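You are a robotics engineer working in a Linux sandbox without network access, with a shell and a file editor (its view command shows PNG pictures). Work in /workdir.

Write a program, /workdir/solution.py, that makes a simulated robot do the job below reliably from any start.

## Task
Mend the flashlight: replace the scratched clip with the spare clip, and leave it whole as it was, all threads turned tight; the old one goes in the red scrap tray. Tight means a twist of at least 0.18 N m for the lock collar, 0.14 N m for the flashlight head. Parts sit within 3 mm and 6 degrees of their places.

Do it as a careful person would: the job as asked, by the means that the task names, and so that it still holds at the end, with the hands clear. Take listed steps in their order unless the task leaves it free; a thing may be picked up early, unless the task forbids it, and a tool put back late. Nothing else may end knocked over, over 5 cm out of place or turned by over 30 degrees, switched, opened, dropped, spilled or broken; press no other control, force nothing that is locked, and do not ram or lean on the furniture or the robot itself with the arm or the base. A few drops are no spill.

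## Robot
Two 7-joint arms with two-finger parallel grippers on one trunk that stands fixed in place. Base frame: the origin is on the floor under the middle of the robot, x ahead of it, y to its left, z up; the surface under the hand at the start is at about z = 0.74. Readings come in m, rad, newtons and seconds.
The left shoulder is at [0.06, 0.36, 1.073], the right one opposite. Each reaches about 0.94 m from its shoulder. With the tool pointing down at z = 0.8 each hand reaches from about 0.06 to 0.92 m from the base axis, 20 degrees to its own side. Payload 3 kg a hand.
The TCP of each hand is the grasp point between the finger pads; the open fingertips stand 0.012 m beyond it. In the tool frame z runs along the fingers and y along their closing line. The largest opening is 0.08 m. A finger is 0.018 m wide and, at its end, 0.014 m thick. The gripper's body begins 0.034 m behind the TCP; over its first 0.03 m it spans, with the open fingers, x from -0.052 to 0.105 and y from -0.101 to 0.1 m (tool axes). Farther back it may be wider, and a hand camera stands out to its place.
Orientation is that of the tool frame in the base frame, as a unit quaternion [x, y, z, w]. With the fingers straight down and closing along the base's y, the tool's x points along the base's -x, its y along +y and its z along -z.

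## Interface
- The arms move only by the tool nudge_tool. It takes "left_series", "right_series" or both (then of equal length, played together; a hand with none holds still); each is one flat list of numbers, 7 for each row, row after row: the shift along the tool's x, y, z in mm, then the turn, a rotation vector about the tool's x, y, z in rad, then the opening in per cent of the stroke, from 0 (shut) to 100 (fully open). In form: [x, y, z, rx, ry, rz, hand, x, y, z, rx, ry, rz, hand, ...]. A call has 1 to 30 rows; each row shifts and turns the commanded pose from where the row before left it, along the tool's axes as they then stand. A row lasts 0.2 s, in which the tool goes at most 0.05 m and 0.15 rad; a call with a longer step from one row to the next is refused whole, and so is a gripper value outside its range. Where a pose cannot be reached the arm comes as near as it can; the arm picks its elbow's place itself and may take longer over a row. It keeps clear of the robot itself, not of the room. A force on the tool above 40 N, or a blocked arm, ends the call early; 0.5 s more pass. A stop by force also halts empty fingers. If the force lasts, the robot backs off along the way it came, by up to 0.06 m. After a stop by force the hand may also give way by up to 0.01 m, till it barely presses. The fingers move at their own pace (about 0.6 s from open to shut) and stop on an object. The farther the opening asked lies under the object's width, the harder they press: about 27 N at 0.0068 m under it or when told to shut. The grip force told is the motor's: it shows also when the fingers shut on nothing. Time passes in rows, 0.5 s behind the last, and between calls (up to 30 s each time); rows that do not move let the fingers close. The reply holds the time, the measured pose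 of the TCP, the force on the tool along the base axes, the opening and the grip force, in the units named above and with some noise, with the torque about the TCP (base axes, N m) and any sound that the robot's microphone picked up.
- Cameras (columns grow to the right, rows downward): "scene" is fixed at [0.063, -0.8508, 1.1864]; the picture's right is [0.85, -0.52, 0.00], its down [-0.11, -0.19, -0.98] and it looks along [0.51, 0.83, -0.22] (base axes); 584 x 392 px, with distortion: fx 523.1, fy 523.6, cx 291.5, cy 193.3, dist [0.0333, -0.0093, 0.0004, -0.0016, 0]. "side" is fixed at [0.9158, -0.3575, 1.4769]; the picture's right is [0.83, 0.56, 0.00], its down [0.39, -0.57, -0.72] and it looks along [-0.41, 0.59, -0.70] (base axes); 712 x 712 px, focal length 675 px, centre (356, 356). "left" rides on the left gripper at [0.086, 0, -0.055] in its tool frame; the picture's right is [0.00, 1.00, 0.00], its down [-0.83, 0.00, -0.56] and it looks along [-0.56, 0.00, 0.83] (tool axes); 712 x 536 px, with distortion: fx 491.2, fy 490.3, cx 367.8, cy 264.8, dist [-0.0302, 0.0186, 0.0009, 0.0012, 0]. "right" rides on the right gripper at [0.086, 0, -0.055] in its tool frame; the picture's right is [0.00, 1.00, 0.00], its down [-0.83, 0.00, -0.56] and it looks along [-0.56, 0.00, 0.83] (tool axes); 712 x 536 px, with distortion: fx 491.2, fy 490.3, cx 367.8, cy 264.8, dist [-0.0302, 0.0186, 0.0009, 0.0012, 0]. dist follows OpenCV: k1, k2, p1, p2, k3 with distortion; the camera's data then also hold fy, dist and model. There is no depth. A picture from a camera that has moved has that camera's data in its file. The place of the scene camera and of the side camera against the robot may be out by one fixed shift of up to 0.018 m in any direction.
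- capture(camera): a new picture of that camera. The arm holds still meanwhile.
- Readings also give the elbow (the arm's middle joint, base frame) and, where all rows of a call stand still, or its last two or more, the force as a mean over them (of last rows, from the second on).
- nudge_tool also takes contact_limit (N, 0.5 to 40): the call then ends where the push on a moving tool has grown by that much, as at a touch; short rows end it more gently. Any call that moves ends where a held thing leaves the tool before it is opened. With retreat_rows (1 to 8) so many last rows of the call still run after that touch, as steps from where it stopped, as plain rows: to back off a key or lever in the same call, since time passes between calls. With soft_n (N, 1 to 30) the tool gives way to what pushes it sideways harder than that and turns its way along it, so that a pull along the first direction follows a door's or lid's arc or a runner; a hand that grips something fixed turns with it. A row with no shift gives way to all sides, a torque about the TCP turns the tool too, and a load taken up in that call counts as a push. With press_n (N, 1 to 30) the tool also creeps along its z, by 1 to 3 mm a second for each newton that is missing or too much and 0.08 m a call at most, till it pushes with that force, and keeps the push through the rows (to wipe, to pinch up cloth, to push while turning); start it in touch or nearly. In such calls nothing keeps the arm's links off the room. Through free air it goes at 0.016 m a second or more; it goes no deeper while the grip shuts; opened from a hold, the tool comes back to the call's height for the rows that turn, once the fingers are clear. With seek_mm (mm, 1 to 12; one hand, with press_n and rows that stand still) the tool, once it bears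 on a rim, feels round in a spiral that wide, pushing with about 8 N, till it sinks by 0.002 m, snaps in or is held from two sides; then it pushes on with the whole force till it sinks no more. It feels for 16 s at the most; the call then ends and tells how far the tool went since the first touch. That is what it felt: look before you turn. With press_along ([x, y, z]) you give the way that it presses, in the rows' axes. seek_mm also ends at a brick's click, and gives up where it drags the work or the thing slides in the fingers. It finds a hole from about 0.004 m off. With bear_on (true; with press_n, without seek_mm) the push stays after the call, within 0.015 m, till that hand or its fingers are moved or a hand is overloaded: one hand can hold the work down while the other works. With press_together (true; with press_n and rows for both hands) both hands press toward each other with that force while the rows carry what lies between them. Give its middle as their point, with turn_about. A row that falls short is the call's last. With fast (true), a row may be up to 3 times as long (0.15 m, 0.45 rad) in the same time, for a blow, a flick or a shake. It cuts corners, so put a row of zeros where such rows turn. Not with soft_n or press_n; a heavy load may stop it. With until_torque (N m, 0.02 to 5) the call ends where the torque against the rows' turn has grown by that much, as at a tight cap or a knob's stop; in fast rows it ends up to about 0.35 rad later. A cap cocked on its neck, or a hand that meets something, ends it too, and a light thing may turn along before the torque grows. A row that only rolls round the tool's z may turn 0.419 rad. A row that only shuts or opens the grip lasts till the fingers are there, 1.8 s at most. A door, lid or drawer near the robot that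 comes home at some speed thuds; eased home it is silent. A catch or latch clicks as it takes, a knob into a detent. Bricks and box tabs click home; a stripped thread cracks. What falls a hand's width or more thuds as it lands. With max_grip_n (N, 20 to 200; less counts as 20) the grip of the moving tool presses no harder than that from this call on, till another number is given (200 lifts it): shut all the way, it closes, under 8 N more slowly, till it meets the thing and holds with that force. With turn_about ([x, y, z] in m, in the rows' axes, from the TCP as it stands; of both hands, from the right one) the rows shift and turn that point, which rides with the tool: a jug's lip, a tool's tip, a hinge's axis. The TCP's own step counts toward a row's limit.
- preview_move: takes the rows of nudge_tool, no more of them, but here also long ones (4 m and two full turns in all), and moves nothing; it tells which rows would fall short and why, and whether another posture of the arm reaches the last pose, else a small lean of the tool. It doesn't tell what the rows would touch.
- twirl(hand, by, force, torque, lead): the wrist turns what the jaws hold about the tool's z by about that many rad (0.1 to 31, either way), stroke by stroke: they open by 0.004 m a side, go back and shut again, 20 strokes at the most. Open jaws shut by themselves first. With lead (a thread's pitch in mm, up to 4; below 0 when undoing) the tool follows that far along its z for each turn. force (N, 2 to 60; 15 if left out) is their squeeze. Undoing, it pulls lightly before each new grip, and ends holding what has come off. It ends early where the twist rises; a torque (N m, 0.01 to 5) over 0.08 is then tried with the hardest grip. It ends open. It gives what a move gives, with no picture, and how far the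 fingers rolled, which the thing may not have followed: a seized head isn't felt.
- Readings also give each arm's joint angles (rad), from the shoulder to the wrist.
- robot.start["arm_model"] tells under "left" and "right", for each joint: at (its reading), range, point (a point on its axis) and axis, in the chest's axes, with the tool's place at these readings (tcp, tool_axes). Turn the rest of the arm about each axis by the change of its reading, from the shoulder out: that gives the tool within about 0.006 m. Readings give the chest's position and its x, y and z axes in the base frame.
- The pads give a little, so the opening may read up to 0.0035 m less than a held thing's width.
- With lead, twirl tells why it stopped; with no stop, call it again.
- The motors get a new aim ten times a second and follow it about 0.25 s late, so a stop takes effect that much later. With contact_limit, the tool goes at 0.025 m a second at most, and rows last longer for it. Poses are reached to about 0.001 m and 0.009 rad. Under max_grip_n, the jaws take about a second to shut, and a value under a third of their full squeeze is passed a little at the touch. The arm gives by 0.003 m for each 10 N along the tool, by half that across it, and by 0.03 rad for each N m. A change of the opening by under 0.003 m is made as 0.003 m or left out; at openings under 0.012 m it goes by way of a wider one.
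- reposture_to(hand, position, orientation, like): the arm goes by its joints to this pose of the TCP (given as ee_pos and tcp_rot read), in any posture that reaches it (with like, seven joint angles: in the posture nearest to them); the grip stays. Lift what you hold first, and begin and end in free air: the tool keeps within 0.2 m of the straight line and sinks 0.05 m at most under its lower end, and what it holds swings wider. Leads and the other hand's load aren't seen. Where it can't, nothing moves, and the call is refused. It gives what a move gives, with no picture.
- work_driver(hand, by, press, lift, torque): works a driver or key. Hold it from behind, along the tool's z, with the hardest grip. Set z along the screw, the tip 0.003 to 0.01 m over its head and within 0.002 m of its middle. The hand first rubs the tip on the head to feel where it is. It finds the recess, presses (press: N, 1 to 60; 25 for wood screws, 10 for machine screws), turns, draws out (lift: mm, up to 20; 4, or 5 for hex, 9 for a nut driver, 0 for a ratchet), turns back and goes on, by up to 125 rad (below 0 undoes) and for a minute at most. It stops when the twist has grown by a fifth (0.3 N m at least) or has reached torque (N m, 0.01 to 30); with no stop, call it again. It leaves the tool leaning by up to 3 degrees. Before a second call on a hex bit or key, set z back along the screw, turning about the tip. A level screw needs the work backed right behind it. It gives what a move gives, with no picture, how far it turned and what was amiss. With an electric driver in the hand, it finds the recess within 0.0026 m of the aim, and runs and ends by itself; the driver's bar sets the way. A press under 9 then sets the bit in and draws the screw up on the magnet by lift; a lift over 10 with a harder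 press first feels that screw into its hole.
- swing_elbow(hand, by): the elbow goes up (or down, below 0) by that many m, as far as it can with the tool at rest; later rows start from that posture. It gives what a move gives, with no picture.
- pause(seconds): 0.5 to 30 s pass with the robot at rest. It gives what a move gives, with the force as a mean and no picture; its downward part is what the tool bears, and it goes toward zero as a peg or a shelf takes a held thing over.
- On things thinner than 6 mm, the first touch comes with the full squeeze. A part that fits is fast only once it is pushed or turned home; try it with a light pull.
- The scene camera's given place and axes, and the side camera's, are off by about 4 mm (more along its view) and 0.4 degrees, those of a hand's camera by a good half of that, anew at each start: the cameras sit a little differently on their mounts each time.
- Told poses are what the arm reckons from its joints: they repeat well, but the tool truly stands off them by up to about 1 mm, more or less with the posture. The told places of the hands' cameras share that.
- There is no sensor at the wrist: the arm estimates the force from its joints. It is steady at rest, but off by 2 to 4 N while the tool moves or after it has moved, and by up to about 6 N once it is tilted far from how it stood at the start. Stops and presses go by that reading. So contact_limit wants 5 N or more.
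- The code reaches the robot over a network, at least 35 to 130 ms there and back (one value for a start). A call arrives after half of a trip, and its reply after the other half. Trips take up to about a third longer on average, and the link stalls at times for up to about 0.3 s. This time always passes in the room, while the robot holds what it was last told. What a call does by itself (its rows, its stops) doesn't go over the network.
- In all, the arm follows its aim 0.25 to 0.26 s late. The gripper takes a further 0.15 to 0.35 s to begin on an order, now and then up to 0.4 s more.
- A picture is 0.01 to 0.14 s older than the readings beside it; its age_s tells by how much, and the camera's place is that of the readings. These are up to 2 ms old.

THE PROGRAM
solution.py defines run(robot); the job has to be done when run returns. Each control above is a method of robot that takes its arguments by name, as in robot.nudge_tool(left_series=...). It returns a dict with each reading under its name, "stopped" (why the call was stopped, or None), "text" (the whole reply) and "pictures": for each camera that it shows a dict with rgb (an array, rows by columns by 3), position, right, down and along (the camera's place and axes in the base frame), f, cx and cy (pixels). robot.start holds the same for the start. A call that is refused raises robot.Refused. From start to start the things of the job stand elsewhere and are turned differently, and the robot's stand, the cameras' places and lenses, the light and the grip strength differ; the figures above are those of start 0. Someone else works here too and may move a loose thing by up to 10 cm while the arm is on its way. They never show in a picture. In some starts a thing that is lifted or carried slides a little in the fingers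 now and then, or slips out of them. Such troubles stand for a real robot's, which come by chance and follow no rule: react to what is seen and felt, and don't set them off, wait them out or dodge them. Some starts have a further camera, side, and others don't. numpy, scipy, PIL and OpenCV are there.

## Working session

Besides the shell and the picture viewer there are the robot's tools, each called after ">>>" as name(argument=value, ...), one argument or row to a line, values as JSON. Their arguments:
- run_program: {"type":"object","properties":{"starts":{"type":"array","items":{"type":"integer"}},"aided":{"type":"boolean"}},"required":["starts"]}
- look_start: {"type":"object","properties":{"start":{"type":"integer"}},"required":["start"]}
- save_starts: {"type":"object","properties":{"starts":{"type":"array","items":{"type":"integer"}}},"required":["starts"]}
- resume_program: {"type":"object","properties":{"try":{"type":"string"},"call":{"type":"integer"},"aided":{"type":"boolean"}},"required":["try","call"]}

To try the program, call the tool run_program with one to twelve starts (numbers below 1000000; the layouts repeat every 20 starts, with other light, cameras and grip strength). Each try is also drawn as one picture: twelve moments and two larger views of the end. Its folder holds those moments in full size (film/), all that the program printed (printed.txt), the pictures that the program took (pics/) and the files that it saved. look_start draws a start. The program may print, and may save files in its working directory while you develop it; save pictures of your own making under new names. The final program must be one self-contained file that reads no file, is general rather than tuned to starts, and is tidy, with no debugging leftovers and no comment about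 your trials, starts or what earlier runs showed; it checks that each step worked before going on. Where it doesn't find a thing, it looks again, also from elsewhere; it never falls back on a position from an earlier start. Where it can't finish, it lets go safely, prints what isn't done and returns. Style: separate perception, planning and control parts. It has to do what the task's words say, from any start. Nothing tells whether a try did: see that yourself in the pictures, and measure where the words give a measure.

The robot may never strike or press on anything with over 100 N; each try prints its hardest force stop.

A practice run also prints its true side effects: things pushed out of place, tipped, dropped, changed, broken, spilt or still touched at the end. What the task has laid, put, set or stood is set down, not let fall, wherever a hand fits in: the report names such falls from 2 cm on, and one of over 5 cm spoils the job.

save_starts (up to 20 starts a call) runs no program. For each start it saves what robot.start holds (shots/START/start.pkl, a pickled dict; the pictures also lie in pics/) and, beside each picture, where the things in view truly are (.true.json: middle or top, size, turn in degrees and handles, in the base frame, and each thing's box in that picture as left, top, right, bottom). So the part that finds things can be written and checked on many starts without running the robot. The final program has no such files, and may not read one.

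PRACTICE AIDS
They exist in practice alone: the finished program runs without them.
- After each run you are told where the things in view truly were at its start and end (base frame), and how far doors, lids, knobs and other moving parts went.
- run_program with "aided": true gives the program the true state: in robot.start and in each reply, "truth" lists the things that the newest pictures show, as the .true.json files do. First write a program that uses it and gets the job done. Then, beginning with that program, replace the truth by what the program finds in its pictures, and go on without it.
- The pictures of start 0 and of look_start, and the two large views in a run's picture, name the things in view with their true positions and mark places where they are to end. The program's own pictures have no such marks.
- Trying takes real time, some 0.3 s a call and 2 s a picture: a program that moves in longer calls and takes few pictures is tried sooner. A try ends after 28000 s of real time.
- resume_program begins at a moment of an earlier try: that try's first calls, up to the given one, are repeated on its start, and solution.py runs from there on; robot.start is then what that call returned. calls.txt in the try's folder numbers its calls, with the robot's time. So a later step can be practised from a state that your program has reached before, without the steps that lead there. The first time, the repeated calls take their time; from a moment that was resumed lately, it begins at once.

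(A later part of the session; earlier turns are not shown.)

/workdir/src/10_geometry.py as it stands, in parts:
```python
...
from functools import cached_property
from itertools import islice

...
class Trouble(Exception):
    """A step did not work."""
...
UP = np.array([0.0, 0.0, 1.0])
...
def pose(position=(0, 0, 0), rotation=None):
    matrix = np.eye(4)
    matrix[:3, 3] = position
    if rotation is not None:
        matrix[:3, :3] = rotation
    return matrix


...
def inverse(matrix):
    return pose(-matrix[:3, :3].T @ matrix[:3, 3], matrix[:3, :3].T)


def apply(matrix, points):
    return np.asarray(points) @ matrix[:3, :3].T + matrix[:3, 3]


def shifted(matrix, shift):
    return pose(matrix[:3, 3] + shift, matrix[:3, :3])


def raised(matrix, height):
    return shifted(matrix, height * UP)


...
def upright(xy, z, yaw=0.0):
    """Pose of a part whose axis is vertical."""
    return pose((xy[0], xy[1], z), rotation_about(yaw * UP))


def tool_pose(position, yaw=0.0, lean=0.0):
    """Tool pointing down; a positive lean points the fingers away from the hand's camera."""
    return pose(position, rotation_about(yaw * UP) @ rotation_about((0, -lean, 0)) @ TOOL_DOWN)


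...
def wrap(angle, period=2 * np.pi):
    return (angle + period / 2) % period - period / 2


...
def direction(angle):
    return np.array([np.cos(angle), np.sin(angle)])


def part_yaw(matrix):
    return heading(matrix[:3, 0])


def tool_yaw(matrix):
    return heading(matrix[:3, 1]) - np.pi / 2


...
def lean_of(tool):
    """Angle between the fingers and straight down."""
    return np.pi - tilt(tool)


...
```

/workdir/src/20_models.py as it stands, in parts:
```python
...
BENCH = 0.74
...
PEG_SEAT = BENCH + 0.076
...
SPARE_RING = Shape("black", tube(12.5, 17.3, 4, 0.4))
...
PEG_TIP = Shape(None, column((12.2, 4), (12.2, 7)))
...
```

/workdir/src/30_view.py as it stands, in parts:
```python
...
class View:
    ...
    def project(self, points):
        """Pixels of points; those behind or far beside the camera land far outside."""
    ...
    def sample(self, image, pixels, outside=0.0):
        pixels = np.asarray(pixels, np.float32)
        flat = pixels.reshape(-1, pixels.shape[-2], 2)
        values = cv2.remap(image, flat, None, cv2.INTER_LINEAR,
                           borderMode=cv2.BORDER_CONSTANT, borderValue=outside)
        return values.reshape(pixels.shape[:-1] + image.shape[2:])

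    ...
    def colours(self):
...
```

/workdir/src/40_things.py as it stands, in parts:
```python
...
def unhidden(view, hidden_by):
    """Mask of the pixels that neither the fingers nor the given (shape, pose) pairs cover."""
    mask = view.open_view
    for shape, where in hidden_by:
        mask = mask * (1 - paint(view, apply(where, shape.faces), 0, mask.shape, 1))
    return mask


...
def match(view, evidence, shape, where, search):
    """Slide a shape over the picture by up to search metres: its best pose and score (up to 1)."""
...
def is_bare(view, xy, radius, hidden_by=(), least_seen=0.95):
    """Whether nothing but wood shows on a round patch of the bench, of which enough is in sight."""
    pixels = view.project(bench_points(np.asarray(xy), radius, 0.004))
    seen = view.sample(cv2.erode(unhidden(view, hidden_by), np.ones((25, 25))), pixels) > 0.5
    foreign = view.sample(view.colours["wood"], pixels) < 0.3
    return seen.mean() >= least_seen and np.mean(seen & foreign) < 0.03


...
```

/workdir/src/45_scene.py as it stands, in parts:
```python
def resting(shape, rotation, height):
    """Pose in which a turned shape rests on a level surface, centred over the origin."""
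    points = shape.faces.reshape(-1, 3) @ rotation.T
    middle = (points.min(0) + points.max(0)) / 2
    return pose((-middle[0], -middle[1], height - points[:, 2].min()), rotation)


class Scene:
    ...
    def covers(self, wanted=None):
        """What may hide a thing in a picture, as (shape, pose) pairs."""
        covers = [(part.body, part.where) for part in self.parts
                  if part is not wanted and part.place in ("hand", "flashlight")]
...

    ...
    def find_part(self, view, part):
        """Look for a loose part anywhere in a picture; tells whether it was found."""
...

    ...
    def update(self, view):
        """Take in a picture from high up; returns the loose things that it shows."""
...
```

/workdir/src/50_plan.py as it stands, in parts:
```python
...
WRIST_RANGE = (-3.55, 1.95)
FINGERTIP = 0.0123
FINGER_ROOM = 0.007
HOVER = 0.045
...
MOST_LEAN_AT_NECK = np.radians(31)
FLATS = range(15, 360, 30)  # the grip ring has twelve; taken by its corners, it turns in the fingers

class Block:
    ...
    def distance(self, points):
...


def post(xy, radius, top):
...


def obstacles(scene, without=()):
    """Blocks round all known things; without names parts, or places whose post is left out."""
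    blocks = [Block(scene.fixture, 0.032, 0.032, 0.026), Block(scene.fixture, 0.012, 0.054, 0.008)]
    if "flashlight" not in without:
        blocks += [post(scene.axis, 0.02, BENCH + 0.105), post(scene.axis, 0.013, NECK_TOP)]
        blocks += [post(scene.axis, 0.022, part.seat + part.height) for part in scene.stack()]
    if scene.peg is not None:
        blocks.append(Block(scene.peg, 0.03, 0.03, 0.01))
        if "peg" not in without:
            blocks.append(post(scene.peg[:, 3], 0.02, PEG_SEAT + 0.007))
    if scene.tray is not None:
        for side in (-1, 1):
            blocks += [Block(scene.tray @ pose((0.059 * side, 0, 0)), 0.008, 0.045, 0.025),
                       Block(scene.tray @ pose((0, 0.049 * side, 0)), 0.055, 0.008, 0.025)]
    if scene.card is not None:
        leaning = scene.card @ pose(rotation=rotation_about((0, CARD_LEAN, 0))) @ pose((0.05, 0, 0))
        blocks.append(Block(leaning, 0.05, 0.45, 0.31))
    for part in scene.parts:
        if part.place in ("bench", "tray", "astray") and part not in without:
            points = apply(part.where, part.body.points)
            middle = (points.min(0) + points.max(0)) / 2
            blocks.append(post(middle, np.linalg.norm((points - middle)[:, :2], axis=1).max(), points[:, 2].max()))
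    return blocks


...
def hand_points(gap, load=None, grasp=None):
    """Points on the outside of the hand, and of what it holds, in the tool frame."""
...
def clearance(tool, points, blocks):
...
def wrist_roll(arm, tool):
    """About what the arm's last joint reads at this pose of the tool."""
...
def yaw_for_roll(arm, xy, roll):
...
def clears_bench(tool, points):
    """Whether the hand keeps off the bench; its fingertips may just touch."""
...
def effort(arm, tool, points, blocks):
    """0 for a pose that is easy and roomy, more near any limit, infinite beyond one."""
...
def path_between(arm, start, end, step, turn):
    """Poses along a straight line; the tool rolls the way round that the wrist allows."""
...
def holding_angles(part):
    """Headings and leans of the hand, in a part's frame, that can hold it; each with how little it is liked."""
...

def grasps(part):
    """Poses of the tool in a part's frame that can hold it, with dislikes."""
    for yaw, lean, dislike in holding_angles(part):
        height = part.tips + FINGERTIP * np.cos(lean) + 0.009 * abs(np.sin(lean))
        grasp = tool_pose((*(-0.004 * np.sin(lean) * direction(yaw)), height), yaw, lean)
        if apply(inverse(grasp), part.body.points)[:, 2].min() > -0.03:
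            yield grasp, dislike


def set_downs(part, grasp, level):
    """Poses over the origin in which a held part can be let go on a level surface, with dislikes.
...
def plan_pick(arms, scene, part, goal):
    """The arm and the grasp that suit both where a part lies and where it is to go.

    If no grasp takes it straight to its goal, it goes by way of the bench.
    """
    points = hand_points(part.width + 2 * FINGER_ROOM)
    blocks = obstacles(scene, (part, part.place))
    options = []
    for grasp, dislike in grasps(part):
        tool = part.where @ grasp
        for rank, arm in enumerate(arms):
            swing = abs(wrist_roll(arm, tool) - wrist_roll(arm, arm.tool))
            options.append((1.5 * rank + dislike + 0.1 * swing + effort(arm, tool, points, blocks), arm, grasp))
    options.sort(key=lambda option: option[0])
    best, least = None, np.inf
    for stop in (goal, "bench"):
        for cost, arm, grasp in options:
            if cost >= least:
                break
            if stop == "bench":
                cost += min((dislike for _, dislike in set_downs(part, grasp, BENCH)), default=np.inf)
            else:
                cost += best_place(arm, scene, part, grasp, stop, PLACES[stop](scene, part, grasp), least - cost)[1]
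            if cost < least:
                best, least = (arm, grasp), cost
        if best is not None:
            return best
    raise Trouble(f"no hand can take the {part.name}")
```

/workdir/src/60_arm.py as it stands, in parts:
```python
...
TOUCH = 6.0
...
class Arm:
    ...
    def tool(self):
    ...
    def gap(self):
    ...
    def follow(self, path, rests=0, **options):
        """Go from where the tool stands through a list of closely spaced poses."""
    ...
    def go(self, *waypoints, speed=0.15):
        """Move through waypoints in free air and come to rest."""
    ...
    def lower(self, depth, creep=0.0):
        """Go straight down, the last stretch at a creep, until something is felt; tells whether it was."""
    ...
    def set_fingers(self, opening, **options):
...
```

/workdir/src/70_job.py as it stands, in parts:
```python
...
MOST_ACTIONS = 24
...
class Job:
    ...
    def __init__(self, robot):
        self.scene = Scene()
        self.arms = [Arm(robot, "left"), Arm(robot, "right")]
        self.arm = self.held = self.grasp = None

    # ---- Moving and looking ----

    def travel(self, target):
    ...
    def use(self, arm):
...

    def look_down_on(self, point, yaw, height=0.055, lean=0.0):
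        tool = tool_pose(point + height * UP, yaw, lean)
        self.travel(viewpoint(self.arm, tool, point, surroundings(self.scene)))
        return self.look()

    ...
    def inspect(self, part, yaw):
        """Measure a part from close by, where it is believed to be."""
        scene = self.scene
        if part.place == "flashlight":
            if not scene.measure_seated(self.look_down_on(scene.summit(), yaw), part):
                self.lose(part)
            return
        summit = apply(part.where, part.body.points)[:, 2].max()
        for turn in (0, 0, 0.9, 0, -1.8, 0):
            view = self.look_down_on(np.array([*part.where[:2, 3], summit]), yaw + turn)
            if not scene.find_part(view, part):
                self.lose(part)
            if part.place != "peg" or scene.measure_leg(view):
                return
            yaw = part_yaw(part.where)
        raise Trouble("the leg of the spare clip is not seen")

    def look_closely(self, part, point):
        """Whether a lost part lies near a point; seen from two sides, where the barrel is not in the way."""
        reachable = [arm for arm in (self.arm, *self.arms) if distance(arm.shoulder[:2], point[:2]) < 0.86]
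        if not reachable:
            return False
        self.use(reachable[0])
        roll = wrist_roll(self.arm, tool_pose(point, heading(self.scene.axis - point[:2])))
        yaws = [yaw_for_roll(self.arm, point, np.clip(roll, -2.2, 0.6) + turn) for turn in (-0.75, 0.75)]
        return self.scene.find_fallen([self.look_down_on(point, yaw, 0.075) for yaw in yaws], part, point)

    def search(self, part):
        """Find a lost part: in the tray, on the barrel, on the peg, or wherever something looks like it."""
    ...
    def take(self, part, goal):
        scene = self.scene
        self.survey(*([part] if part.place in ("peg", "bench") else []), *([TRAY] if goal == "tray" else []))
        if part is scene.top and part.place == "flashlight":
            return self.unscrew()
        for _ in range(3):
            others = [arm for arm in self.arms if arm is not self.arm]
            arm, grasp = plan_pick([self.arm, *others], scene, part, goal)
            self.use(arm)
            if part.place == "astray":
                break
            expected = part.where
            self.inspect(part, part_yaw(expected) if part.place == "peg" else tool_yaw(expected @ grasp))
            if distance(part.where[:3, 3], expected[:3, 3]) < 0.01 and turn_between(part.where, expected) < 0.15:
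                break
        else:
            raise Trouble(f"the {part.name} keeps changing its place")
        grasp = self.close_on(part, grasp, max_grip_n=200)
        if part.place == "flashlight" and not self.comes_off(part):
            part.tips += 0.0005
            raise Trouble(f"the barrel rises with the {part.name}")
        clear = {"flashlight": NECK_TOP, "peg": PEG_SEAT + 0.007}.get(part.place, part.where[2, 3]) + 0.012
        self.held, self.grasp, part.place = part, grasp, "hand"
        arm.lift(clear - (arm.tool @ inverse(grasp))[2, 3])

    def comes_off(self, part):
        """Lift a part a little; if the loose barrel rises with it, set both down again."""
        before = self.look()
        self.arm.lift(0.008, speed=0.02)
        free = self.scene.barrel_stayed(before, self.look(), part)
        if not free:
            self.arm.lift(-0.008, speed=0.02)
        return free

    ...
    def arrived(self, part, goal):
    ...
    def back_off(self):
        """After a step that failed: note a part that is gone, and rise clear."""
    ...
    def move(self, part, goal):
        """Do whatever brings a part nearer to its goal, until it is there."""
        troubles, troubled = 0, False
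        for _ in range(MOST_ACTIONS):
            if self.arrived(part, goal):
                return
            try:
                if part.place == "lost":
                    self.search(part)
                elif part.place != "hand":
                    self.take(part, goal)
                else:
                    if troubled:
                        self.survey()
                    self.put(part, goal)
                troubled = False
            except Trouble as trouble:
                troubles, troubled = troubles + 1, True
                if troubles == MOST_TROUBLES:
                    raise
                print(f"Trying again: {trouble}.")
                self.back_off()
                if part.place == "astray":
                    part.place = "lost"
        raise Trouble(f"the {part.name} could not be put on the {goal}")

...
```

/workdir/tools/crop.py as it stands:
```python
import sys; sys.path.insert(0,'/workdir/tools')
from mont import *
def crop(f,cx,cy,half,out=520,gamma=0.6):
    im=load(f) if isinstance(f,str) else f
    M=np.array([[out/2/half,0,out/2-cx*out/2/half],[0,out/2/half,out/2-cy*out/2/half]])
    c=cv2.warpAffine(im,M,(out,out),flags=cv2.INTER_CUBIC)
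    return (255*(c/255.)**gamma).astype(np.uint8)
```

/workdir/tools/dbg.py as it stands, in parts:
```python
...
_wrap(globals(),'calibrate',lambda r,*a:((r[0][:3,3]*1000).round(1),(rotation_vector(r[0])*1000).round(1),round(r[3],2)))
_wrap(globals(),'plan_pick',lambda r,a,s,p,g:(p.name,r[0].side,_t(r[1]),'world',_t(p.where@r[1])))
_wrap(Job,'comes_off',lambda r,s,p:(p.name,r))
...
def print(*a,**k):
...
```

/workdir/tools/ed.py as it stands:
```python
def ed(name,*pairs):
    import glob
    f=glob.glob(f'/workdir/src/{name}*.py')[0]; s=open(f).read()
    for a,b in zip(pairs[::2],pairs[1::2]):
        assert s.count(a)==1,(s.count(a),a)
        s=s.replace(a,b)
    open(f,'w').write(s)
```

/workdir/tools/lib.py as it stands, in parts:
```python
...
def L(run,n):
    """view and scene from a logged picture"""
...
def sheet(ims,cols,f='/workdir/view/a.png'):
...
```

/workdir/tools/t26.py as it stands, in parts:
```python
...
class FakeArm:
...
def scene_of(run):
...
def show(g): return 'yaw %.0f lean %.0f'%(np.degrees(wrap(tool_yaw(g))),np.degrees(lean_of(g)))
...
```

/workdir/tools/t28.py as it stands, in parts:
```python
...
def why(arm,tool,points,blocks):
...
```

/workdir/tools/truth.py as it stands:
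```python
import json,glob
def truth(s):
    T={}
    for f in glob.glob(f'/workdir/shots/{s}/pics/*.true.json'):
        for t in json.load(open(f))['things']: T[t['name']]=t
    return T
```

```bash
cd /workdir; cat > tools/t43.py <<'E'
import glob,re,sys
name=sys.argv[1]
for f in sorted(glob.glob('/workdir/runs/02[1346]_*/log.txt')+glob.glob('/workdir/runs/02[7-9]_*/log.txt')+glob.glob('/workdir/runs/03*/log.txt')):
    cur=None; out=[]
    for l in open(f):
        if 'plan_pick' in l:
            m=re.search(r"\('([^']+)', '(\w+)', '\[(.*?)\] (y\S+) (l[^']+)'",l); cur=m and m.groups() if m and m.group(1)==name else None
        elif cur and 'set_fingers<close_on' in l:
            g=re.search(r'gap(\S+) G(\d+)',l).groups()
            if float(g[0])<45: out.append('| %s %s %s gap %s G%s'%(cur[1][0],cur[3],cur[4],*g))
        elif cur and 'fit_grasp' in l and name in l:
            m=re.search(r'sup (\S+) change mm (\[.*?\]) deg (\[.*?\])',l); mm=[float(x) for x in m.group(2)[1:-1].split()]; dg=[float(x) for x in m.group(3)[1:-1].split()]
            if max(map(abs,mm))>1.5 or max(map(abs,dg))>4: out.append('slide %s %s'%(mm,dg))
        elif cur and 'left the tool' in l and l[0]=='#': out.append('SLIP '+l.split()[3]+' z'+l.split()[6])
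    print(f.split('/')[-2],' '.join(out))
E
python3 tools/t43.py "spare clip"; grep -h 'left the tool' runs/02[1346]_*/log.txt | grep '^#' | cut -c1-130
```

```text
021_start10 
021_start11 | l y0.0 l18.0 gap 34.1 G36
021_start12 | l y160.0 l0.0 gap 32.7 G41
021_start13 | r y30.0 l25.0 gap 33.7 G37
021_start14 | l y0.0 l25.0 gap 34.0 G32
021_start15 | r y15.0 l12.0 gap 32.8 G32
021_start17 | r y15.0 l0.0 gap 32.5 G41
021_start2 | l y160.0 l12.0 gap 32.8 G30
021_start6 | r y0.0 l0.0 gap 34.0 G32
021_start7 | l y-15.0 l25.0 gap 32.8 G30
021_start8 | r y0.0 l6.0 gap 34.0 G32 | r y0.0 l6.0 gap 34.0 G32
021_start9 | l y-160.0 l25.0 gap 32.7 G43
023_start21 | r y0.0 l18.0 gap 33.9 G40 slide [1.8, -0.1, 4.4] [0.4, -17.5, -1.0]
023_start22 | l y160.0 l12.0 gap 32.8 G26
023_start23 | r y0.0 l18.0 gap 34.1 G29
023_start24 | r y0.0 l0.0 gap 34.3 G25
023_start25 | r y30.0 l25.0 gap 33.8 G32 | r y0.0 l6.0 gap 34.0 G32
023_start26 | r y0.0 l0.0 gap 33.9 G45
023_start27 | l y-15.0 l25.0 gap 32.6 G41 slide [-0.3, -0.3, 1.6] [-0.5, -0.5, -0.5]
023_start28 
023_start29 | l y-160.0 l25.0 gap 32.7 G27
023_start30 | r y15.0 l12.0 gap 33.2 G23
023_start31 | l y0.0 l18.0 gap 33.9 G33
023_start32 | l y160.0 l0.0 gap 32.7 G29
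024_start21 | r y15.0 l12.0 gap 32.8 G40
024_start26 | r y0.0 l0.0 gap 33.9 G45
024_start27 | l y-15.0 l25.0 gap 32.6 G41
024_start28 | r y0.0 l6.0 gap 33.8 G38
026_start33 | r y15.0 l25.0 gap 33.1 G23
026_start34 | l y-15.0 l18.0 gap 32.9 G35
026_start35 | r y0.0 l18.0 gap 34.0 G30
026_start36 | r y0.0 l18.0 gap 34.1 G30 | r y0.0 l18.0 gap 34.1 G30
026_start37 | r y0.0 l0.0 gap 33.8 G44
026_start38 | r y15.0 l25.0 gap 33.0 G25
026_start39 | l y15.0 l18.0 gap 32.7 G27 SLIP lift<take z843.9] | l y15.0 l18.0 gap 32.7 G27 SLIP travel<put_on_flashlight<put z904.9]
026_start41 | r y0.0 l18.0 gap 33.9 G24
026_start42 | l y0.0 l6.0 gap 33.8 G44
026_start43 | r y15.0 l12.0 gap 33.0 G22
026_start44 | r y0.0 l0.0 gap 34.2 G25
026_start45 | r y30.0 l12.0 gap 33.7 G29
#82 t158 l lower<land<put_on_bench [599.4 160.7 781.8] y-0.3 l0.4 gap32.1 G0 Fz 1.9 Tz -0.13 STOP the held thing left the tool; th
#49 t90 l travel<put_on_bench [754.7 74.7 924.0] y-42.6 l0.3 gap14.5 G0 Fz 0.0 Tz -0.03 STOP the held thing left the tool; the com
#49 t91 l travel<hover_over<put_on_bench<put [551.8 114.6 924.4] y-78.7 l0.3 gap0.0 G28 Fz -0.1 Tz 0.05 STOP the held thing left t
#119 t239 l lift<take [736.0 -117.9 843.9] y-17.9 l18.1 gap0.0 G2 Fz -0.8 Tz -0.01 STOP the held thing left the tool; the commande
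#135 t267 l travel<put_on_flashlight<put [736.4 -109.4 904.9] y-16.5 l18.3 gap0.0 G21 Fz 0.6 Tz 0.1 STOP the held thing left the t
```

```bash
cd /workdir; grep -h "measure_seated ('spare\|fit_grasp spare" runs/026_start36/log.txt runs/021_start8/log.txt | cut -c1-170; cat > tools/t44.py <<'E'
from t28 import *
v,sc=L('026_start39',37)
sc.update(v)
part=sc.spare; print(part.place,part.where.round(3))
arms=[FakeArm('left'),FakeArm('right')]
points=hand_points(part.width+2*FINGER_ROOM); blocks=obstacles(sc,(part,part.place))
print([dict(Counter(why(arm,part.where@g,points,blocks) for g,_ in grasps(part))) for arm in arms])
print([(round(np.degrees(wrap(tool_yaw(part.where@g)))),round(np.degrees(lean_of(part.where@g))*np.sign(-(part.where@g)[2,0])),round((part.where@g)[2,3]-BENCH,3),len(set_downs(part,g,BENCH))) for g,_ in grasps(part) if clears_bench(part.where@g,points)])
print([ (i,inverse(b.into)[:3,3].round(2),b.half.round(3)) for i,b in enumerate(blocks)])
v2,_=L('026_start39',36)
sheet([bgr(v),bgr(v2)],2)
E
cd tools; python3 t44.py
```

```text
      fit_grasp spare clip sup 0.93 change mm [-0.2  0.1  0.6] deg [ 0.  -0.6  0.3] -> [756.1 45.5 935.8] y1.8 t0.7
      fit_grasp spare clip sup 0.90 change mm [-0.1 -0.2  0.1] deg [ 0.1 -0.   0.4] -> [754.7 69.2 881.5] y1.8 t0.2
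      measure_seated ('spare clip', '[755.4 70.0 845.0] y-3.9 t0.0')
      measure_seated ('spare clip', '[755.4 70.1 845.0] y-3.5 t0.0')
      fit_grasp spare clip sup 0.90 change mm [ 0.2 -0.1 -0.1] deg [-0.2  0.7 -0.1] -> [755.5 44.5 937.2] y2.4 t0.6
      fit_grasp spare clip sup 0.84 change mm [ 0.2 -0.  -0.2] deg [-0.   0.6  0. ] -> [754.8 70.4 881.1] y1.9 t0.9
      measure_seated ('spare clip', '[754.7 69.8 845.0] y2.4 t0.0')
      measure_seated ('spare clip', '[755.1 19.2 845.2] y-2.1 t0.0')
      measure_seated ('spare clip', '[755.0 19.3 845.2] y-2.3 t0.0')
      measure_seated ('spare clip', '[755.0 19.5 845.2] y2.1 t0.0')
astray [[ 0.606  0.795  0.016  0.686]
 [ 0.795 -0.606 -0.007 -0.182]
 [ 0.004  0.017 -1.     0.745]
 [ 0.     0.     0.     1.   ]]
[{'bench': 405, 'reach+room5': 6, 'reach+roll+room5': 3}, {'bench': 405, 'room5': 8, 'reach+room5': 1}]
[(53, -40, np.float64(0.014), 6), (53, -35, np.float64(0.016), 6), (53, -30, np.float64(0.017), 6), (73, -40, np.float64(0.014), 6), (73, -35, np.float64(0.016), 6), (73, -30, np.float64(0.017), 6), (33, -39, np.float64(0.014), 6), (33, -34, np.float64(0.016), 6), (33, -29, np.float64(0.017), 6)]
[(0, array([0.76, 0.02, 0.75]), array([0.032, 0.032, 0.013])), (1, array([0.76, 0.02, 0.74]), array([0.012, 0.054, 0.004])), (2, array([0.76, 0.02, 0.79]), array([0.   , 0.   , 0.052])), (3, array([0.76, 0.02, 0.81]), array([0.   , 0.   , 0.066])), (4, array([ 0.74, -0.12,  0.74]), array([0.03 , 0.03 , 0.005])), (5, array([ 0.74, -0.12,  0.78]), array([0.   , 0.   , 0.041])), (6, array([0.6 , 0.05, 0.75]), array([0.008, 0.045, 0.012])), (7, array([ 0.66, -0.01,  0.75]), array([0.055, 0.008, 0.012])), (8, array([0.72, 0.04, 0.75]), array([0.008, 0.045, 0.012])), (9, array([0.66, 0.09, 0.75]), array([0.055, 0.008, 0.012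])), (10, array([1.07, 0.08, 0.85]), array([0.05 , 0.45 , 0.155])), (11, array([0.8 , 0.17, 0.76]), array([0.   , 0.   , 0.019])), (12, array([0.71, 0.17, 0.74]), array([0.   , 0.   , 0.003])), (13, array([ 0.62, -0.06,  0.74]), array([0.   , 0.   , 0.004])), (14, array([0.66, 0.05, 0.76]), array([0.   , 0.   , 0.024]))]
```

View /workdir/view/a.png

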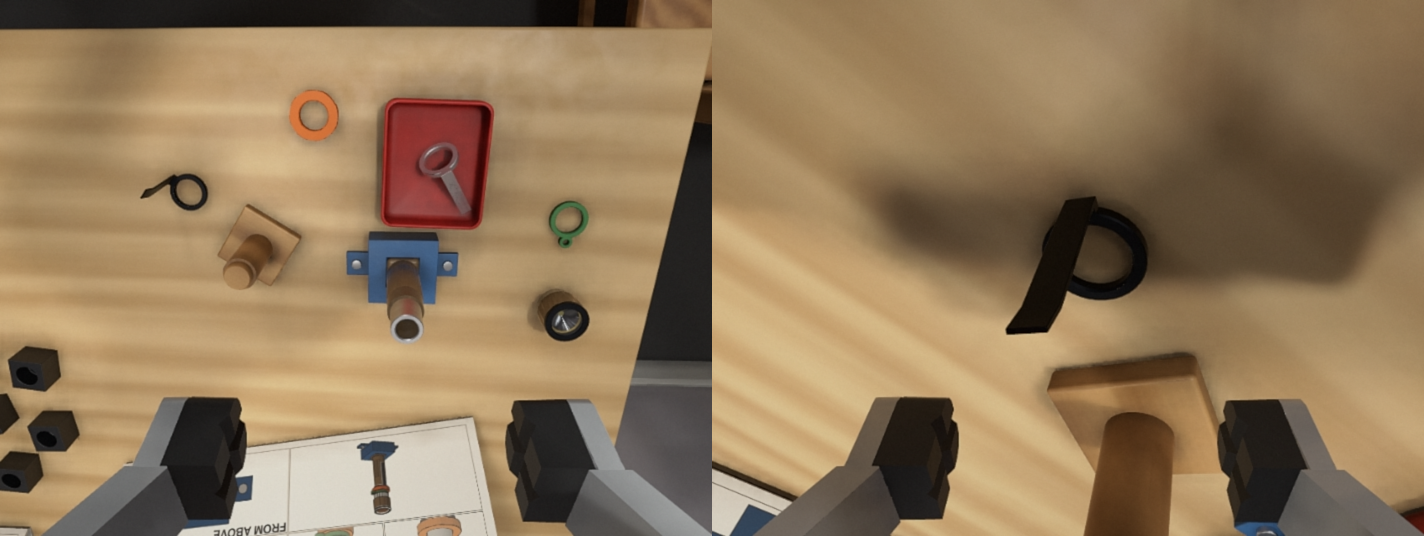

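```bash
cd /workdir; rm -rf src_v4; cp -r src src_v4; cd tools; python3 - <<'E'
from ed import ed
ed('40',
'''def candidates(view, shape, rests, hidden_by=()):
    """For each patch of a shape's colour, the resting pose that explains it best; the best first."""
    evidence = (view.colours[shape.colour] - 0.5) * unhidden(view, hidden_by)
''','''def candidates(view, shape, rests, hidden_by=(), expected=None):
    """For each patch of a shape's colour, the resting pose that explains it best; the best first.

    Patches can run together, so the pose where the thing is expected is tried as well.
    """
    evidence = (view.colours[shape.colour] - 0.5) * unhidden(view, hidden_by)
''',
'''    found = []
    for (_, _, width, height, area), centre in zip(stats[1:], centres[1:]):''',
'''    found = [] if expected is None else [match(view, evidence, shape, expected, 0.008)]
    for (_, _, width, height, area), centre in zip(stats[1:], centres[1:]):''',
'''        if score > 0.25 and view.sample(view.paper, foot)[0] < 0.5:
            found.append((where, score))
    return sorted(found, key=lambda result: -result[1])


def sightings_of(view, shape, rests, hidden_by=(), least_score=0.0, cores=()):''',
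'''        if view.sample(view.paper, foot)[0] < 0.5:
            found.append((where, score))
    return sorted((result for result in found if result[1] > 0.25), key=lambda result: -result[1])


def sightings_of(view, shape, rests, hidden_by=(), expected=None, least_score=0.0, cores=()):''',
'candidates(view, shape, rests, hidden_by)[:4]','candidates(view, shape, rests, hidden_by, expected)[:5]')
ed('45',
'''        for where in sightings_of(view, part.look, rests, self.covers(part), 0.42 if part is self.top else 0):
''','''        expected = upright(part.where[:, 3], BENCH, part_yaw(part.where))
        for where in sightings_of(view, part.look, rests, self.covers(part), expected, 0.42 * (part is self.top)):
''',
'''        for where in sightings_of(view, SPARE_RING, rests, self.covers(), cores=[PEG_TIP]):
''','''        expected = None if self.peg is None else raised(self.peg, PEG_SEAT - BENCH)
        for where in sightings_of(view, SPARE_RING, rests, self.covers(), expected, cores=[PEG_TIP]):
''')
E
cat > t45.py <<'E'
# replay all close looks and overviews for bench/peg parts: found? match score, error vs believed
from lib import *
from multiprocessing import Pool
def job(a):
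    run,n,who=a; v,sc=L(run,n); out=[]
    for p in sc.parts:
        if p.place in('bench','peg') and p.where is not None:
            px=v.project(p.where[None,:3,3])[0]
            if who=='inspect' and distance(p.where[:2,3],v.tool[:2,3])>.03: continue
            w=p.where.copy(); shape=SPARE_RING if p.place=='peg' else p.look
            ev=(v.colours[shape.colour]-.5)*unhidden(v,sc.covers(p)); s=match(v,ev,shape,upright(w[:,3],PEG_SEAT if p.place=='peg' else BENCH,part_yaw(w)),.008)[1]
            ok=sc.find_part(v,p); out.append((run,n,who,p.name,ok,round(s,2),round(distance(w[:2,3],p.where[:2,3])*1000,1)))
    return out
if __name__=='__main__':
    jobs=[]
    for d in sorted(glob.glob('/workdir/runs/'+sys.argv[1])):
        run=d.split('/')[-1]
        for l in open(d+'/log.txt'):
            if ' look v' in l:
                if 'inspect<take' in l: jobs.append((run,int(l.split()[1][1:]),'inspect'))
                elif 'overviews<survey' in l: jobs.append((run,int(l.split()[1][1:]),'over'))
    R=[r for o in Pool(4).map(job,jobs) for r in o]
    for who in('inspect','over'):
        for name in('top','lanyard ring','grip ring','spare clip'):
            r=[x for x in R if x[2]==who and x[3]==name]
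            print(who,name,len(r),'score',np.percentile([x[5] for x in r],[0,5,50]),'max move',max(x[6] for x in r),'missed',[(x[0][4:],x[1],x[5]) for x in r if not x[4]][:12])
E
nproc; time python3 t45.py '026_*'
```

```text
2
inspect top 30 score [0.66  0.729 0.76 ] max move 1.5 missed []
inspect lanyard ring 12 score [0.     0.5005 0.92  ] max move 84.8 missed []
inspect grip ring 11 score [0.92 0.92 0.94] max move 2.2 missed []
inspect spare clip 19 score [0.55  0.559 0.64 ] max move 2.7 missed []
over top 109 score [0.44  0.484 0.59 ] max move 4.2 missed []
over lanyard ring 66 score [0.76   0.7825 0.84  ] max move 3.1 missed []
over grip ring 43 score [0.45  0.727 0.83 ] max move 3.7 missed []
over spare clip 56 score [0.33   0.3475 0.47  ] max move 3.4 missed []
real	0m18.862s
user	0m32.237s
sys	0m2.222s
```

```bash
cd /workdir; for s in 33 34 35 36 37 38 41 42 43 44 45; do echo $s $(grep "find_part ('lanyard" runs/026_start$s/log.txt | sed "s/.*\[\(.*\) 740.*/\1|/" ); done
cd tools; python3 - <<'E'
from ed import ed
ed('50',
'''FLATS = range''','''SHOVE = 0.06
FLATS = range''',
'''def obstacles(scene, without=()):''','''def post_round(part):
    points = apply(part.where, part.body.points)
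    middle = (points.min(0) + points.max(0)) / 2
    return post(middle, np.linalg.norm((points - middle)[:, :2], axis=1).max(), points[:, 2].max())


def obstacles(scene, without=()):''',
'''    for part in scene.parts:
        if part.place in ("bench", "tray", "astray") and part not in without:
            points = apply(part.where, part.body.points)
            middle = (points.min(0) + points.max(0)) / 2
            blocks.append(post(middle, np.linalg.norm((points - middle)[:, :2], axis=1).max(), points[:, 2].max()))
    return blocks
''','''    return blocks + [post_round(part) for part in scene.parts
                     if part.place in ("bench", "tray", "astray") and part not in without]
''',
'''def grasps(part):
    """Poses of the tool in a part's frame that can hold it, with dislikes."""
    for yaw, lean, dislike in holding_angles(part):
        height = part.tips + FINGERTIP * np.cos(lean) + 0.009 * abs(np.sin(lean))
        grasp = tool_pose((*(-0.004 * np.sin(lean) * direction(yaw)), height), yaw, lean)
''','''def tips_at(point, yaw, lean):
    """Pose of the tool whose fingertips reach down to a point."""
    height = FINGERTIP * np.cos(lean) + 0.009 * abs(np.sin(lean))
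    return tool_pose(point + np.r_[-0.004 * np.sin(lean) * direction(yaw), height], yaw, lean)


def grasps(part):
    """Poses of the tool in a part's frame that can hold it, with dislikes."""
    for yaw, lean, dislike in holding_angles(part):
        grasp = tips_at(part.tips * UP, yaw, lean)
''',
'''    """The arm and the grasp that suit both where a part lies and where it is to go.
''','''    """The arm and the grasp that suit both where a part lies and where it is to go, or None.
''',
'''        if best is not None:
            return best
    raise Trouble(f"no hand can take the {part.name}")
''','''        if best is not None:
            break
    return best


def awkwardness(arms, point, blocks):
    """How hard it is to get at a point on the bench: few headings suit the hand, or it is far."""
    tools = [tips_at(point, yaw, lean) for yaw in np.arange(12) * np.pi / 6 for lean in (0, -0.5)]
    barred = [all(effort(arm, tool, hand_points(0.05), blocks) == np.inf for arm in arms) for tool in tools]
    return 30 * np.mean(barred) + 50 * min(distance(arm.shoulder, point) for arm in arms)


def plan_shove(arms, scene, part):
    """The arm, and the poses between which its shut fingers push a part toward more room."""
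    body = apply(part.where, part.body.points[::7])
    middle = np.r_[body[:, :2].mean(0), max(body[:, 2].min(), BENCH) + 0.001]
    points, blocks, itself = hand_points(0), obstacles(scene, (part,)), [post_round(part)]
    ways = []
    for angle in np.radians(range(0, 360, 20)):
        way = np.r_[direction(angle), 0]
        rooms = [clearance(pose(step * way), body, blocks) for step in np.linspace(0, SHOVE, 5)]
        spot = middle + SHOVE * way
        if min(rooms) >= min(rooms[0], 0.003) and is_bare(scene.overview, spot[:2] + 0.01 * way[:2], 0.025, (), 0.5):
            ways.append((awkwardness(arms, spot, blocks), angle, way))
    best, least = None, np.inf
    for dislike, angle, way in sorted(ways):
        for turn, lean in product(np.arange(12) * np.pi / 6, (0, 0.35, -0.35, -0.6)):
            if dislike >= least:
                break
            over = tips_at(middle, angle + turn, lean)
            start = next(tool for tool in (shifted(over, -0.005 * step * way) for step in count())
                         if clearance(tool, points, itself) > 0.004)
            end = shifted(over, (SHOVE - 0.03) * way)
            for rank, arm in enumerate(arms):
                cost = dislike + 1.5 * rank + 2 * abs(np.sin(2 * turn)) + 40 * distance(start[:3, 3], over[:3, 3])
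                cost += max(effort(arm, tool, points, blocks) for tool in (start, over, end))
                if cost < least:
                    best, least = (arm, start, end), cost
    if best is None:
        raise Trouble(f"no hand can get at the {part.name}")
    return best
''')
ed('10','from itertools import islice','from itertools import count, islice, product')
E
grep -n 'count' ../src/*.py | cut -c1-120
cat > t46.py <<'E'
from t28 import *
rng=np.random.default_rng(1)
tot={}; times=[]
for run in ('023_start21','023_start28','023_start26'):
    v,sc=scene_of(run)
    arms=[FakeArm('left'),FakeArm('right')]; arms.sort(key=lambda a:distance(a.shoulder,sc.fixture[:3,3]))
    for part,goal,ks in ((sc.grip,'flashlight',(0,)),(sc.top,'flashlight',(0,1)),(sc.spare,'flashlight',(0,2,3))):
      for k in ks:
        n=0
        while n<8:
          for p in sc.parts: p.place='lost'
          a=rng.uniform(0,2*np.pi); xy=sc.axis+rng.uniform(.05,.13)*direction(rng.uniform(0,6.28))
          part.where=upright(xy,0,a)@resting(part.body,part.rests[k][0],BENCH); part.place='astray'
          if clearance(part.where,part.body.points,obstacles(sc,(part,)))<.002: continue
          n+=1; res='loop'; trail=[]
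          for s in range(4):
              trail.append(tuple(int(x) for x in (apply(part.where,part.body.points).mean(0)[:2]-sc.axis)*1000))
              if plan_pick(arms,sc,part,goal): res=s; break
              t0=time.process_time()
              try: arm,st,en=plan_shove(arms,sc,part)
              except Trouble: res='stuck'; break
              times.append(time.process_time()-t0)
              w=en[:3,3]-st[:3,3]; part.where=shifted(part.where,w/np.linalg.norm(w)*SHOVE)
          tot.setdefault((part.name,k),[]).append(res)
          if isinstance(res,str): print(run,part.name,k,res,trail)
for k,x in tot.items(): print(k,dict(Counter(x)))
print(np.percentile(times,[50,90,100]))
E
time python3 t46.py
```

```text
33 672.4 98.8| 672.4 99.1| 672.6 99.1| 672.3 99.0| 673.4 98.2| 673.3 98.1| 672.7 99.4|
34 690.5 184.9| 690.3 185.2| 690.4 185.2| 690.4 185.0| 690.1 185.2| 690.4 185.2| 690.9 185.1|
35 663.9 166.0| 663.8 166.1| 663.8 165.8| 664.0 166.0| 664.4 166.5| 664.0 165.7| 663.6 165.4|
36 662.6 122.9| 662.4 122.8| 662.5 123.0| 662.5 122.8| 662.1 123.0| 662.0 123.1| 662.1 123.0| 626.3 46.1| 626.4 46.3|
37 595.9 84.2| 595.9 84.3| 595.9 84.4| 595.9 84.3| 595.8 84.3| 595.9 84.2| 596.7 83.2|
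38 662.2 123.1| 662.3 123.2| 662.3 123.2| 662.1 123.0| 662.6 123.4| 662.3 123.2| 662.5 123.5|
41 664.6 166.1| 664.5 165.9| 664.4 166.0| 664.4 166.0| 664.9 165.2| 664.9 165.4| 663.9 166.8|
42 663.5 222.5| 663.3 222.4| 663.2 222.6| 663.1 222.5| 663.1 222.4| 663.2 222.4| 663.2 223.4|
43 663.7 120.1| 663.9 120.0| 663.8 120.1| 664.2 120.2| 663.6 123.3| 663.8 120.2| 664.1 121.2|
44 617.9 -105.9| 617.7 -106.1| 617.7 -105.8| 617.7 -105.7| 617.7 -106.0| 617.7 -105.9| 618.5 -105.7|
45 683.4 136.7| 683.8 136.6| 683.5 136.5| 683.6 136.3| 682.0 136.9| 682.2 137.3| 682.8 137.1|
../src/10_geometry.py:14:from itertools import count, islice, product
../src/30_view.py:148:    Without a colour, as for bright metal, any change in the picture counts.
../src/30_view.py:167:def adjust(sightings, count, reach):
../src/30_view.py:174:    numbers, support = np.zeros(count), 0.0
../src/30_view.py:183:                             for step in np.vstack([np.zeros(count), 0.01 * np.eye(count)])]
../src/30_view.py:188:            return np.zeros(count), 0.0
../src/30_view.py:191:        step = np.zeros(count + 1)
../src/30_view.py:194:            step = np.linalg.solve(slope.T @ (weight[:, None] * slope) + np.eye(count + 1),
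../src/40_things.py:11:def turned(rest, count, span=2 * np.pi):
../src/40_things.py:13:    return [upright((0, 0), 0, yaw) @ rest for yaw in np.arange(count) * span / count]
../src/50_plan.py:318:            start = next(tool for tool in (shifted(over, -0.005 * step * way) for step in count())
023_start21 grip ring 0 stuck [(88, -10)]
023_start21 grip ring 0 stuck [(61, -11)]
023_start21 grip ring 0 stuck [(85, -49)]
023_start21 grip ring 0 stuck [(60, -81)]
023_start21 top 0 stuck [(34, -95)]
023_start21 top 0 stuck [(90, -50)]
023_start21 top 1 stuck [(36, -92)]
023_start21 spare clip 0 stuck [(85, -64)]
023_start21 spare clip 0 stuck [(73, 26)]
023_start21 spare clip 0 stuck [(56, 57)]
023_start21 spare clip 2 stuck [(78, -10)]
023_start21 spare clip 2 stuck [(77, -32)]
023_start21 spare clip 2 stuck [(92, 7)]
023_start21 spare clip 3 stuck [(125, 3)]
023_start21 spare clip 3 stuck [(46, 51)]
023_start21 spare clip 3 stuck [(103, -15)]
023_start21 spare clip 3 stuck [(-75, -96)]
023_start21 spare clip 3 stuck [(109, 34)]
023_start21 spare clip 3 stuck [(51, 26)]
023_start28 grip ring 0 stuck [(96, 20)]
023_start28 grip ring 0 stuck [(74, 10)]
023_start28 grip ring 0 stuck [(72, 41)]
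023_start28 top 0 stuck [(73, 47)]
023_start28 top 0 stuck [(97, 19)]
023_start28 top 0 stuck [(97, -57)]
023_start28 top 1 stuck [(127, 1)]
023_start28 top 1 stuck [(32, -91)]
023_start28 top 1 stuck [(32, -66)]
023_start28 spare clip 0 stuck [(75, 9)]
023_start28 spare clip 0 stuck [(-70, -5)]
023_start28 spare clip 0 stuck [(129, -20)]
023_start28 spare clip 2 stuck [(58, 43)]
023_start28 spare clip 2 stuck [(122, -33)]
023_start28 spare clip 2 stuck [(79, -14)]
023_start28 spare clip 3 stuck [(88, 3)]
023_start28 spare clip 3 stuck [(114, 58)]
023_start28 spare clip 3 stuck [(37, 46)]
023_start26 top 0 stuck [(-15, -74)]
023_start26 top 1 stuck [(2, -123)]
023_start26 spare clip 2 stuck [(-56, -11)]
023_start26 spare clip 2 stuck [(107, -45)]
023_start26 spare clip 2 stuck [(16, -116)]
023_start26 spare clip 2 stuck [(70, -22)]
023_start26 spare clip 2 stuck [(-59, -74)]
023_start26 spare clip 3 stuck [(-31, -78)]
023_start26 spare clip 3 stuck [(49, 50)]
023_start26 spare clip 3 stuck [(-66, -40)]
('grip ring', 0) {0: 17, 'stuck': 7}
('top', 0) {0: 18, 'stuck': 6}
('top', 1) {0: 15, 1: 4, 'stuck': 5}
('spare clip', 0) {1: 4, 0: 14, 'stuck': 6}
('spare clip', 2) {2: 3, 0: 7, 'stuck': 11, 1: 3}
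('spare clip', 3) {'stuck': 12, 0: 10, 1: 2}
[2.21832824 2.91201528 3.4989229 ]
real	1m53.566s
user	1m50.287s
sys	0m0.129s
```

```bash
cd /workdir/tools; cat > t47.py <<'E'
from t28 import *
def diag(arms,scene,part):
    body = apply(part.where, part.body.points[::7])
    middle = np.r_[body[:, :2].mean(0), max(body[:, 2].min(), BENCH) + 0.001]
    points, blocks, itself = hand_points(0), obstacles(scene, (part,)), [post_round(part)]
    for angle in np.radians(range(0, 360, 20)):
        way = np.r_[direction(angle), 0]
        rooms = [clearance(pose(step * way), body, blocks) for step in np.linspace(0, SHOVE, 5)]
        spot = middle + SHOVE * way
        if min(rooms) < min(rooms[0], 0.003): print(round(np.degrees(angle)),'blocked',end='; '); continue
        if not is_bare(scene.overview, spot[:2] + 0.01 * way[:2], 0.025, (), 0.5): print(round(np.degrees(angle)),'not bare',end='; '); continue
        c=Counter()
        for turn, lean in product(np.arange(12) * np.pi / 6, (0, 0.35, -0.35, -0.6)):
            over = tips_at(middle, angle + turn, lean)
            start = next(tool for tool in (shifted(over, -0.005 * step * way) for step in count()) if clearance(tool, points, itself) > 0.004)
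            end = shifted(over, (SHOVE - 0.03) * way)
            for arm in arms:
                r=[why(arm,t,points,blocks)=='ok' for t in (start,over,end)]; c[''.join('soe'[i] for i in range(3) if r[i])]+=1
        print(round(np.degrees(angle)),dict(c),end='; ')
    print()
arms=[FakeArm('left'),FakeArm('right')]
v,sc=L('026_start39',37); sc.update(v); diag(arms,sc,sc.spare)
a,s,e=plan_shove(arms,sc,sc.spare); print(a.side,s[:3,3].round(3),e[:3,3].round(3),show(s))
v,sc=scene_of('023_start28')
for p in sc.parts: p.place='lost'
part=sc.spare
for xy,k in (((-.07,-.005),0),((.058,.043),2),((.032,-.066),0)):
    part.where=upright(sc.axis+xy,0,1)@resting(part.body,part.rests[k][0],BENCH); part.place='astray'; print(xy); diag(arms,sc,part)
E
python3 t47.py
```

```text
0 {'s': 51, 'so': 10, '': 30, 'soe': 4, 'se': 1}; 20 blocked; 40 blocked; 60 blocked; 80 blocked; 100 {'': 52, 's': 25, 'so': 8, 'e': 2, 'se': 1, 'oe': 2, 'soe': 6}; 120 {'': 51, 's': 24, 'e': 5, 'se': 2, 'so': 6, 'o': 1, 'oe': 2, 'soe': 5}; 140 {'': 56, 's': 18, 'e': 3, 'se': 2, 'oe': 5, 'soe': 8, 'so': 4}; 160 {'': 60, 'se': 3, 'e': 7, 'oe': 6, 'soe': 8, 'o': 2, 's': 10}; 180 {'': 61, 'oe': 10, 'e': 13, 's': 7, 'so': 1, 'se': 1, 'soe': 3}; 200 {'': 70, 'e': 9, 'oe': 16, 'soe': 1}; 220 {'': 69, 'oe': 16, 'e': 11}; 240 {'': 72, 'e': 10, 'oe': 12, 'o': 2}; 260 {'': 71, 'e': 8, 'oe': 14, 'o': 3}; 280 {'': 69, 'oe': 12, 'e': 6, 's': 4, 'se': 1, 'so': 3, 'soe': 1}; 300 {'': 67, 'e': 6, 'oe': 8, 's': 9, 'so': 2, 'soe': 2, 'o': 2}; 320 {'s': 41, '': 33, 'se': 4, 'so': 8, 'soe': 9, 'e': 1}; 340 {'s': 53, '': 24, 'so': 8, 'soe': 7, 'se': 3, 'oe': 1}; 
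right [ 0.813 -0.186  0.756] [ 0.653 -0.186  0.756] yaw 90 lean 20
(-0.07, -0.005)
0 blocked; 20 blocked; 40 blocked; 60 blocked; 80 {'': 77, 's': 7, 'o': 2, 'e': 6, 'se': 2, 'oe': 2}; 100 {'': 80, 'e': 8, 'oe': 4, 's': 4}; 120 {'': 80, 'e': 12, 'oe': 4}; 140 {'': 72, 'e': 20, 'oe': 4}; 160 {'': 70, 'e': 22, 'oe': 4}; 180 {'': 69, 'e': 23, 'oe': 4}; 200 {'': 72, 'e': 20, 'o': 1, 'oe': 3}; 220 {'': 82, 'e': 10, 'oe': 4}; 240 blocked; 260 blocked; 280 blocked; 300 blocked; 320 blocked; 340 blocked; 
(0.058, 0.043)
0 not bare; 20 {'': 96}; 40 {'': 96}; 60 {'': 96}; 80 {'': 95, 'e': 1}; 100 {'': 95, 'e': 1}; 120 {'': 94, 'e': 2}; 140 {'': 95, 'e': 1}; 160 blocked; 180 blocked; 200 blocked; 220 blocked; 240 blocked; 260 blocked; 280 not bare; 300 not bare; 320 not bare; 340 not bare; 
(0.032, -0.066)
0 {'': 96}; 20 not bare; 40 not bare; 60 not bare; 80 blocked; 100 blocked; 120 blocked; 140 blocked; 160 blocked; 180 blocked; 200 blocked; 220 blocked; 240 {'': 95, 'e': 1}; 260 {'': 95, 'e': 1}; 280 {'': 96}; 300 {'': 96}; 320 {'': 96}; 340 {'': 95, 's': 1}; 
```

```bash
cd /workdir/tools; python3 - <<'E'
from ed import ed
ed('10','from itertools import count, islice, product','from itertools import islice, product')
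ed('50',
'''            over = tips_at(middle, angle + turn, lean)
            start = next(tool for tool in (shifted(over, -0.005 * step * way) for step in count())
                         if clearance(tool, points, itself) > 0.004)
            end = shifted(over, (SHOVE - 0.03) * way)
            for rank, arm in enumerate(arms):
                cost = dislike + 1.5 * rank + 2 * abs(np.sin(2 * turn)) + 40 * distance(start[:3, 3], over[:3, 3])
                cost += max(effort(arm, tool, points, blocks) for tool in (start, over, end))
                if cost < least:
                    best, least = (arm, start, end), cost
''','''            start = tips_at(middle, angle + turn, lean)
            while clearance(start, points, itself) < 0.003:
                start = shifted(start, -0.003 * way)
            path = [shifted(start, step * way) for step in (0, SHOVE / 2, SHOVE)]
            for rank, arm in enumerate(arms):
                cost = dislike + 1.5 * rank + 2 * abs(np.sin(2 * turn)) + 100 * distance(start[:2, 3], middle[:2])
                cost += max(effort(arm, tool, points, blocks) for tool in path)
                if cost < least:
                    best, least = (arm, start, path[-1]), cost
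''')
ed('70',
'''    def look_down_on(self, point, yaw, height=0.055, lean=0.0):
        tool = tool_pose(point + height * UP, yaw, lean)
''','''    def look_down_on(self, point, yaw, height=0.055, lean=0.0):
        roll = np.clip(wrist_roll(self.arm, tool_pose(point, yaw)), WRIST_RANGE[0] + 0.1, WRIST_RANGE[1] - 0.1)
        tool = tool_pose(point + height * UP, yaw_for_roll(self.arm, point, roll), lean)
''',
'''        self.arm = self.held = self.grasp = None
''','''        self.arm = self.held = self.grasp = None
        self.sidestep = 0.0  # turns close looks, so that what failed is seen from elsewhere
''',
'''np.array([*part.where[:2, 3], summit]), yaw + turn)''','''np.array([*part.where[:2, 3], summit]), yaw + turn + self.sidestep)''',
'''        yaws = [yaw_for_roll(self.arm, point, np.clip(roll, -2.2, 0.6) + turn) for turn in (-0.75, 0.75)]
''','''        yaws = [yaw_for_roll(self.arm, point, np.clip(roll, -2.2, 0.6) + self.sidestep + turn)
                for turn in (-0.75, 0.75)]
''',
'''            others = [arm for arm in self.arms if arm is not self.arm]
            arm, grasp = plan_pick([self.arm, *others], scene, part, goal)
            self.use(arm)
''','''            arms = sorted(self.arms, key=lambda arm: arm is not self.arm)
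            pick = plan_pick(arms, scene, part, goal)
            if pick is None:
                return self.shove(part, arms)
            arm, grasp = pick
            self.use(arm)
''',
'''    def comes_off(self, part):''','''    def shove(self, part, arms):
        """Push a part that lies too awkwardly to be taken; it has to be looked for afterwards."""
        if part.place not in ("bench", "astray"):
            raise Trouble(f"no hand can take the {part.name}")
        arm, start, end = plan_shove(arms, self.scene, part)
        self.use(arm)
        arm.set_fingers(0)
        self.travel(raised(start, HOVER))
        if arm.lower(arm.tool[2, 3] - start[2, 3]):
            raise Trouble(f"the fingers met something beside the {part.name}")
        arm.follow(path_between(arm, arm.tool, end, 0.005, 0.1), contact_limit=2 * TOUCH)
        part.place = "lost"
        self.back_off()

    def comes_off(self, part):''',
'''        for _ in range(MOST_ACTIONS):
            if self.arrived(part, goal):
                return
''','''        for _ in range(MOST_ACTIONS):
            if self.arrived(part, goal):
                return
            self.sidestep = (0.0, 0.4, -0.4)[troubles % 3]
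''')
E
python3 t47.py | sed -n 2p; time python3 t46.py | tail -7
sed -i "s/_wrap(globals(),'plan_pick',lambda r,a,s,p,g:(p.name,r\[0\].side,_t(r\[1\]),'world',_t(p.where@r\[1\])))/_wrap(globals(),'plan_pick',lambda r,a,s,p,g:r and (p.name,r[0].side,_t(r[1]),'world',_t(p.where@r[1])))\n_wrap(globals(),'plan_shove',lambda r,a,s,p:(p.name,r[0].side,_t(r[1]),_t(r[2])))/" dbg.py; grep -n 'plan_' dbg.py
```

```text
('grip ring', 0) {0: 17, 'stuck': 7}
('top', 0) {0: 18, 'stuck': 6}
('top', 1) {0: 15, 1: 3, 'stuck': 5, 2: 1}
('spare clip', 0) {1: 4, 0: 14, 'stuck': 6}
('spare clip', 2) {3: 2, 0: 7, 'stuck': 13, 2: 1, 'loop': 1}
('spare clip', 3) {'stuck': 11, 0: 10, 1: 1, 'loop': 2}
[2.66821275 4.31561252 5.0391401 ]
41:_wrap(globals(),'plan_pick',lambda r,a,s,p,g:r and (p.name,r[0].side,_t(r[1]),'world',_t(p.where@r[1])))
42:_wrap(globals(),'plan_shove',lambda r,a,s,p:(p.name,r[0].side,_t(r[1]),_t(r[2])))Traceback (most recent call last):
  File "/workdir/tools/t47.py", line 22, in <module>
    v,sc=L('026_start39',37); sc.update(v); diag(arms,sc,sc.spare)
                                            ~~~~^^^^^^^^^^^^^^^^^^
  File "/workdir/tools/t47.py", line 15, in diag
    start = next(tool for tool in (shifted(over, -0.005 * step * way) for step in count()) if clearance(tool, points, itself) > 0.004)
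                                                                                  ^^^^^
NameError: name 'count' is not defined. Did you mean: 'mont'?

real	3m20.621s
user	3m15.087s
sys	0m0.126s
```

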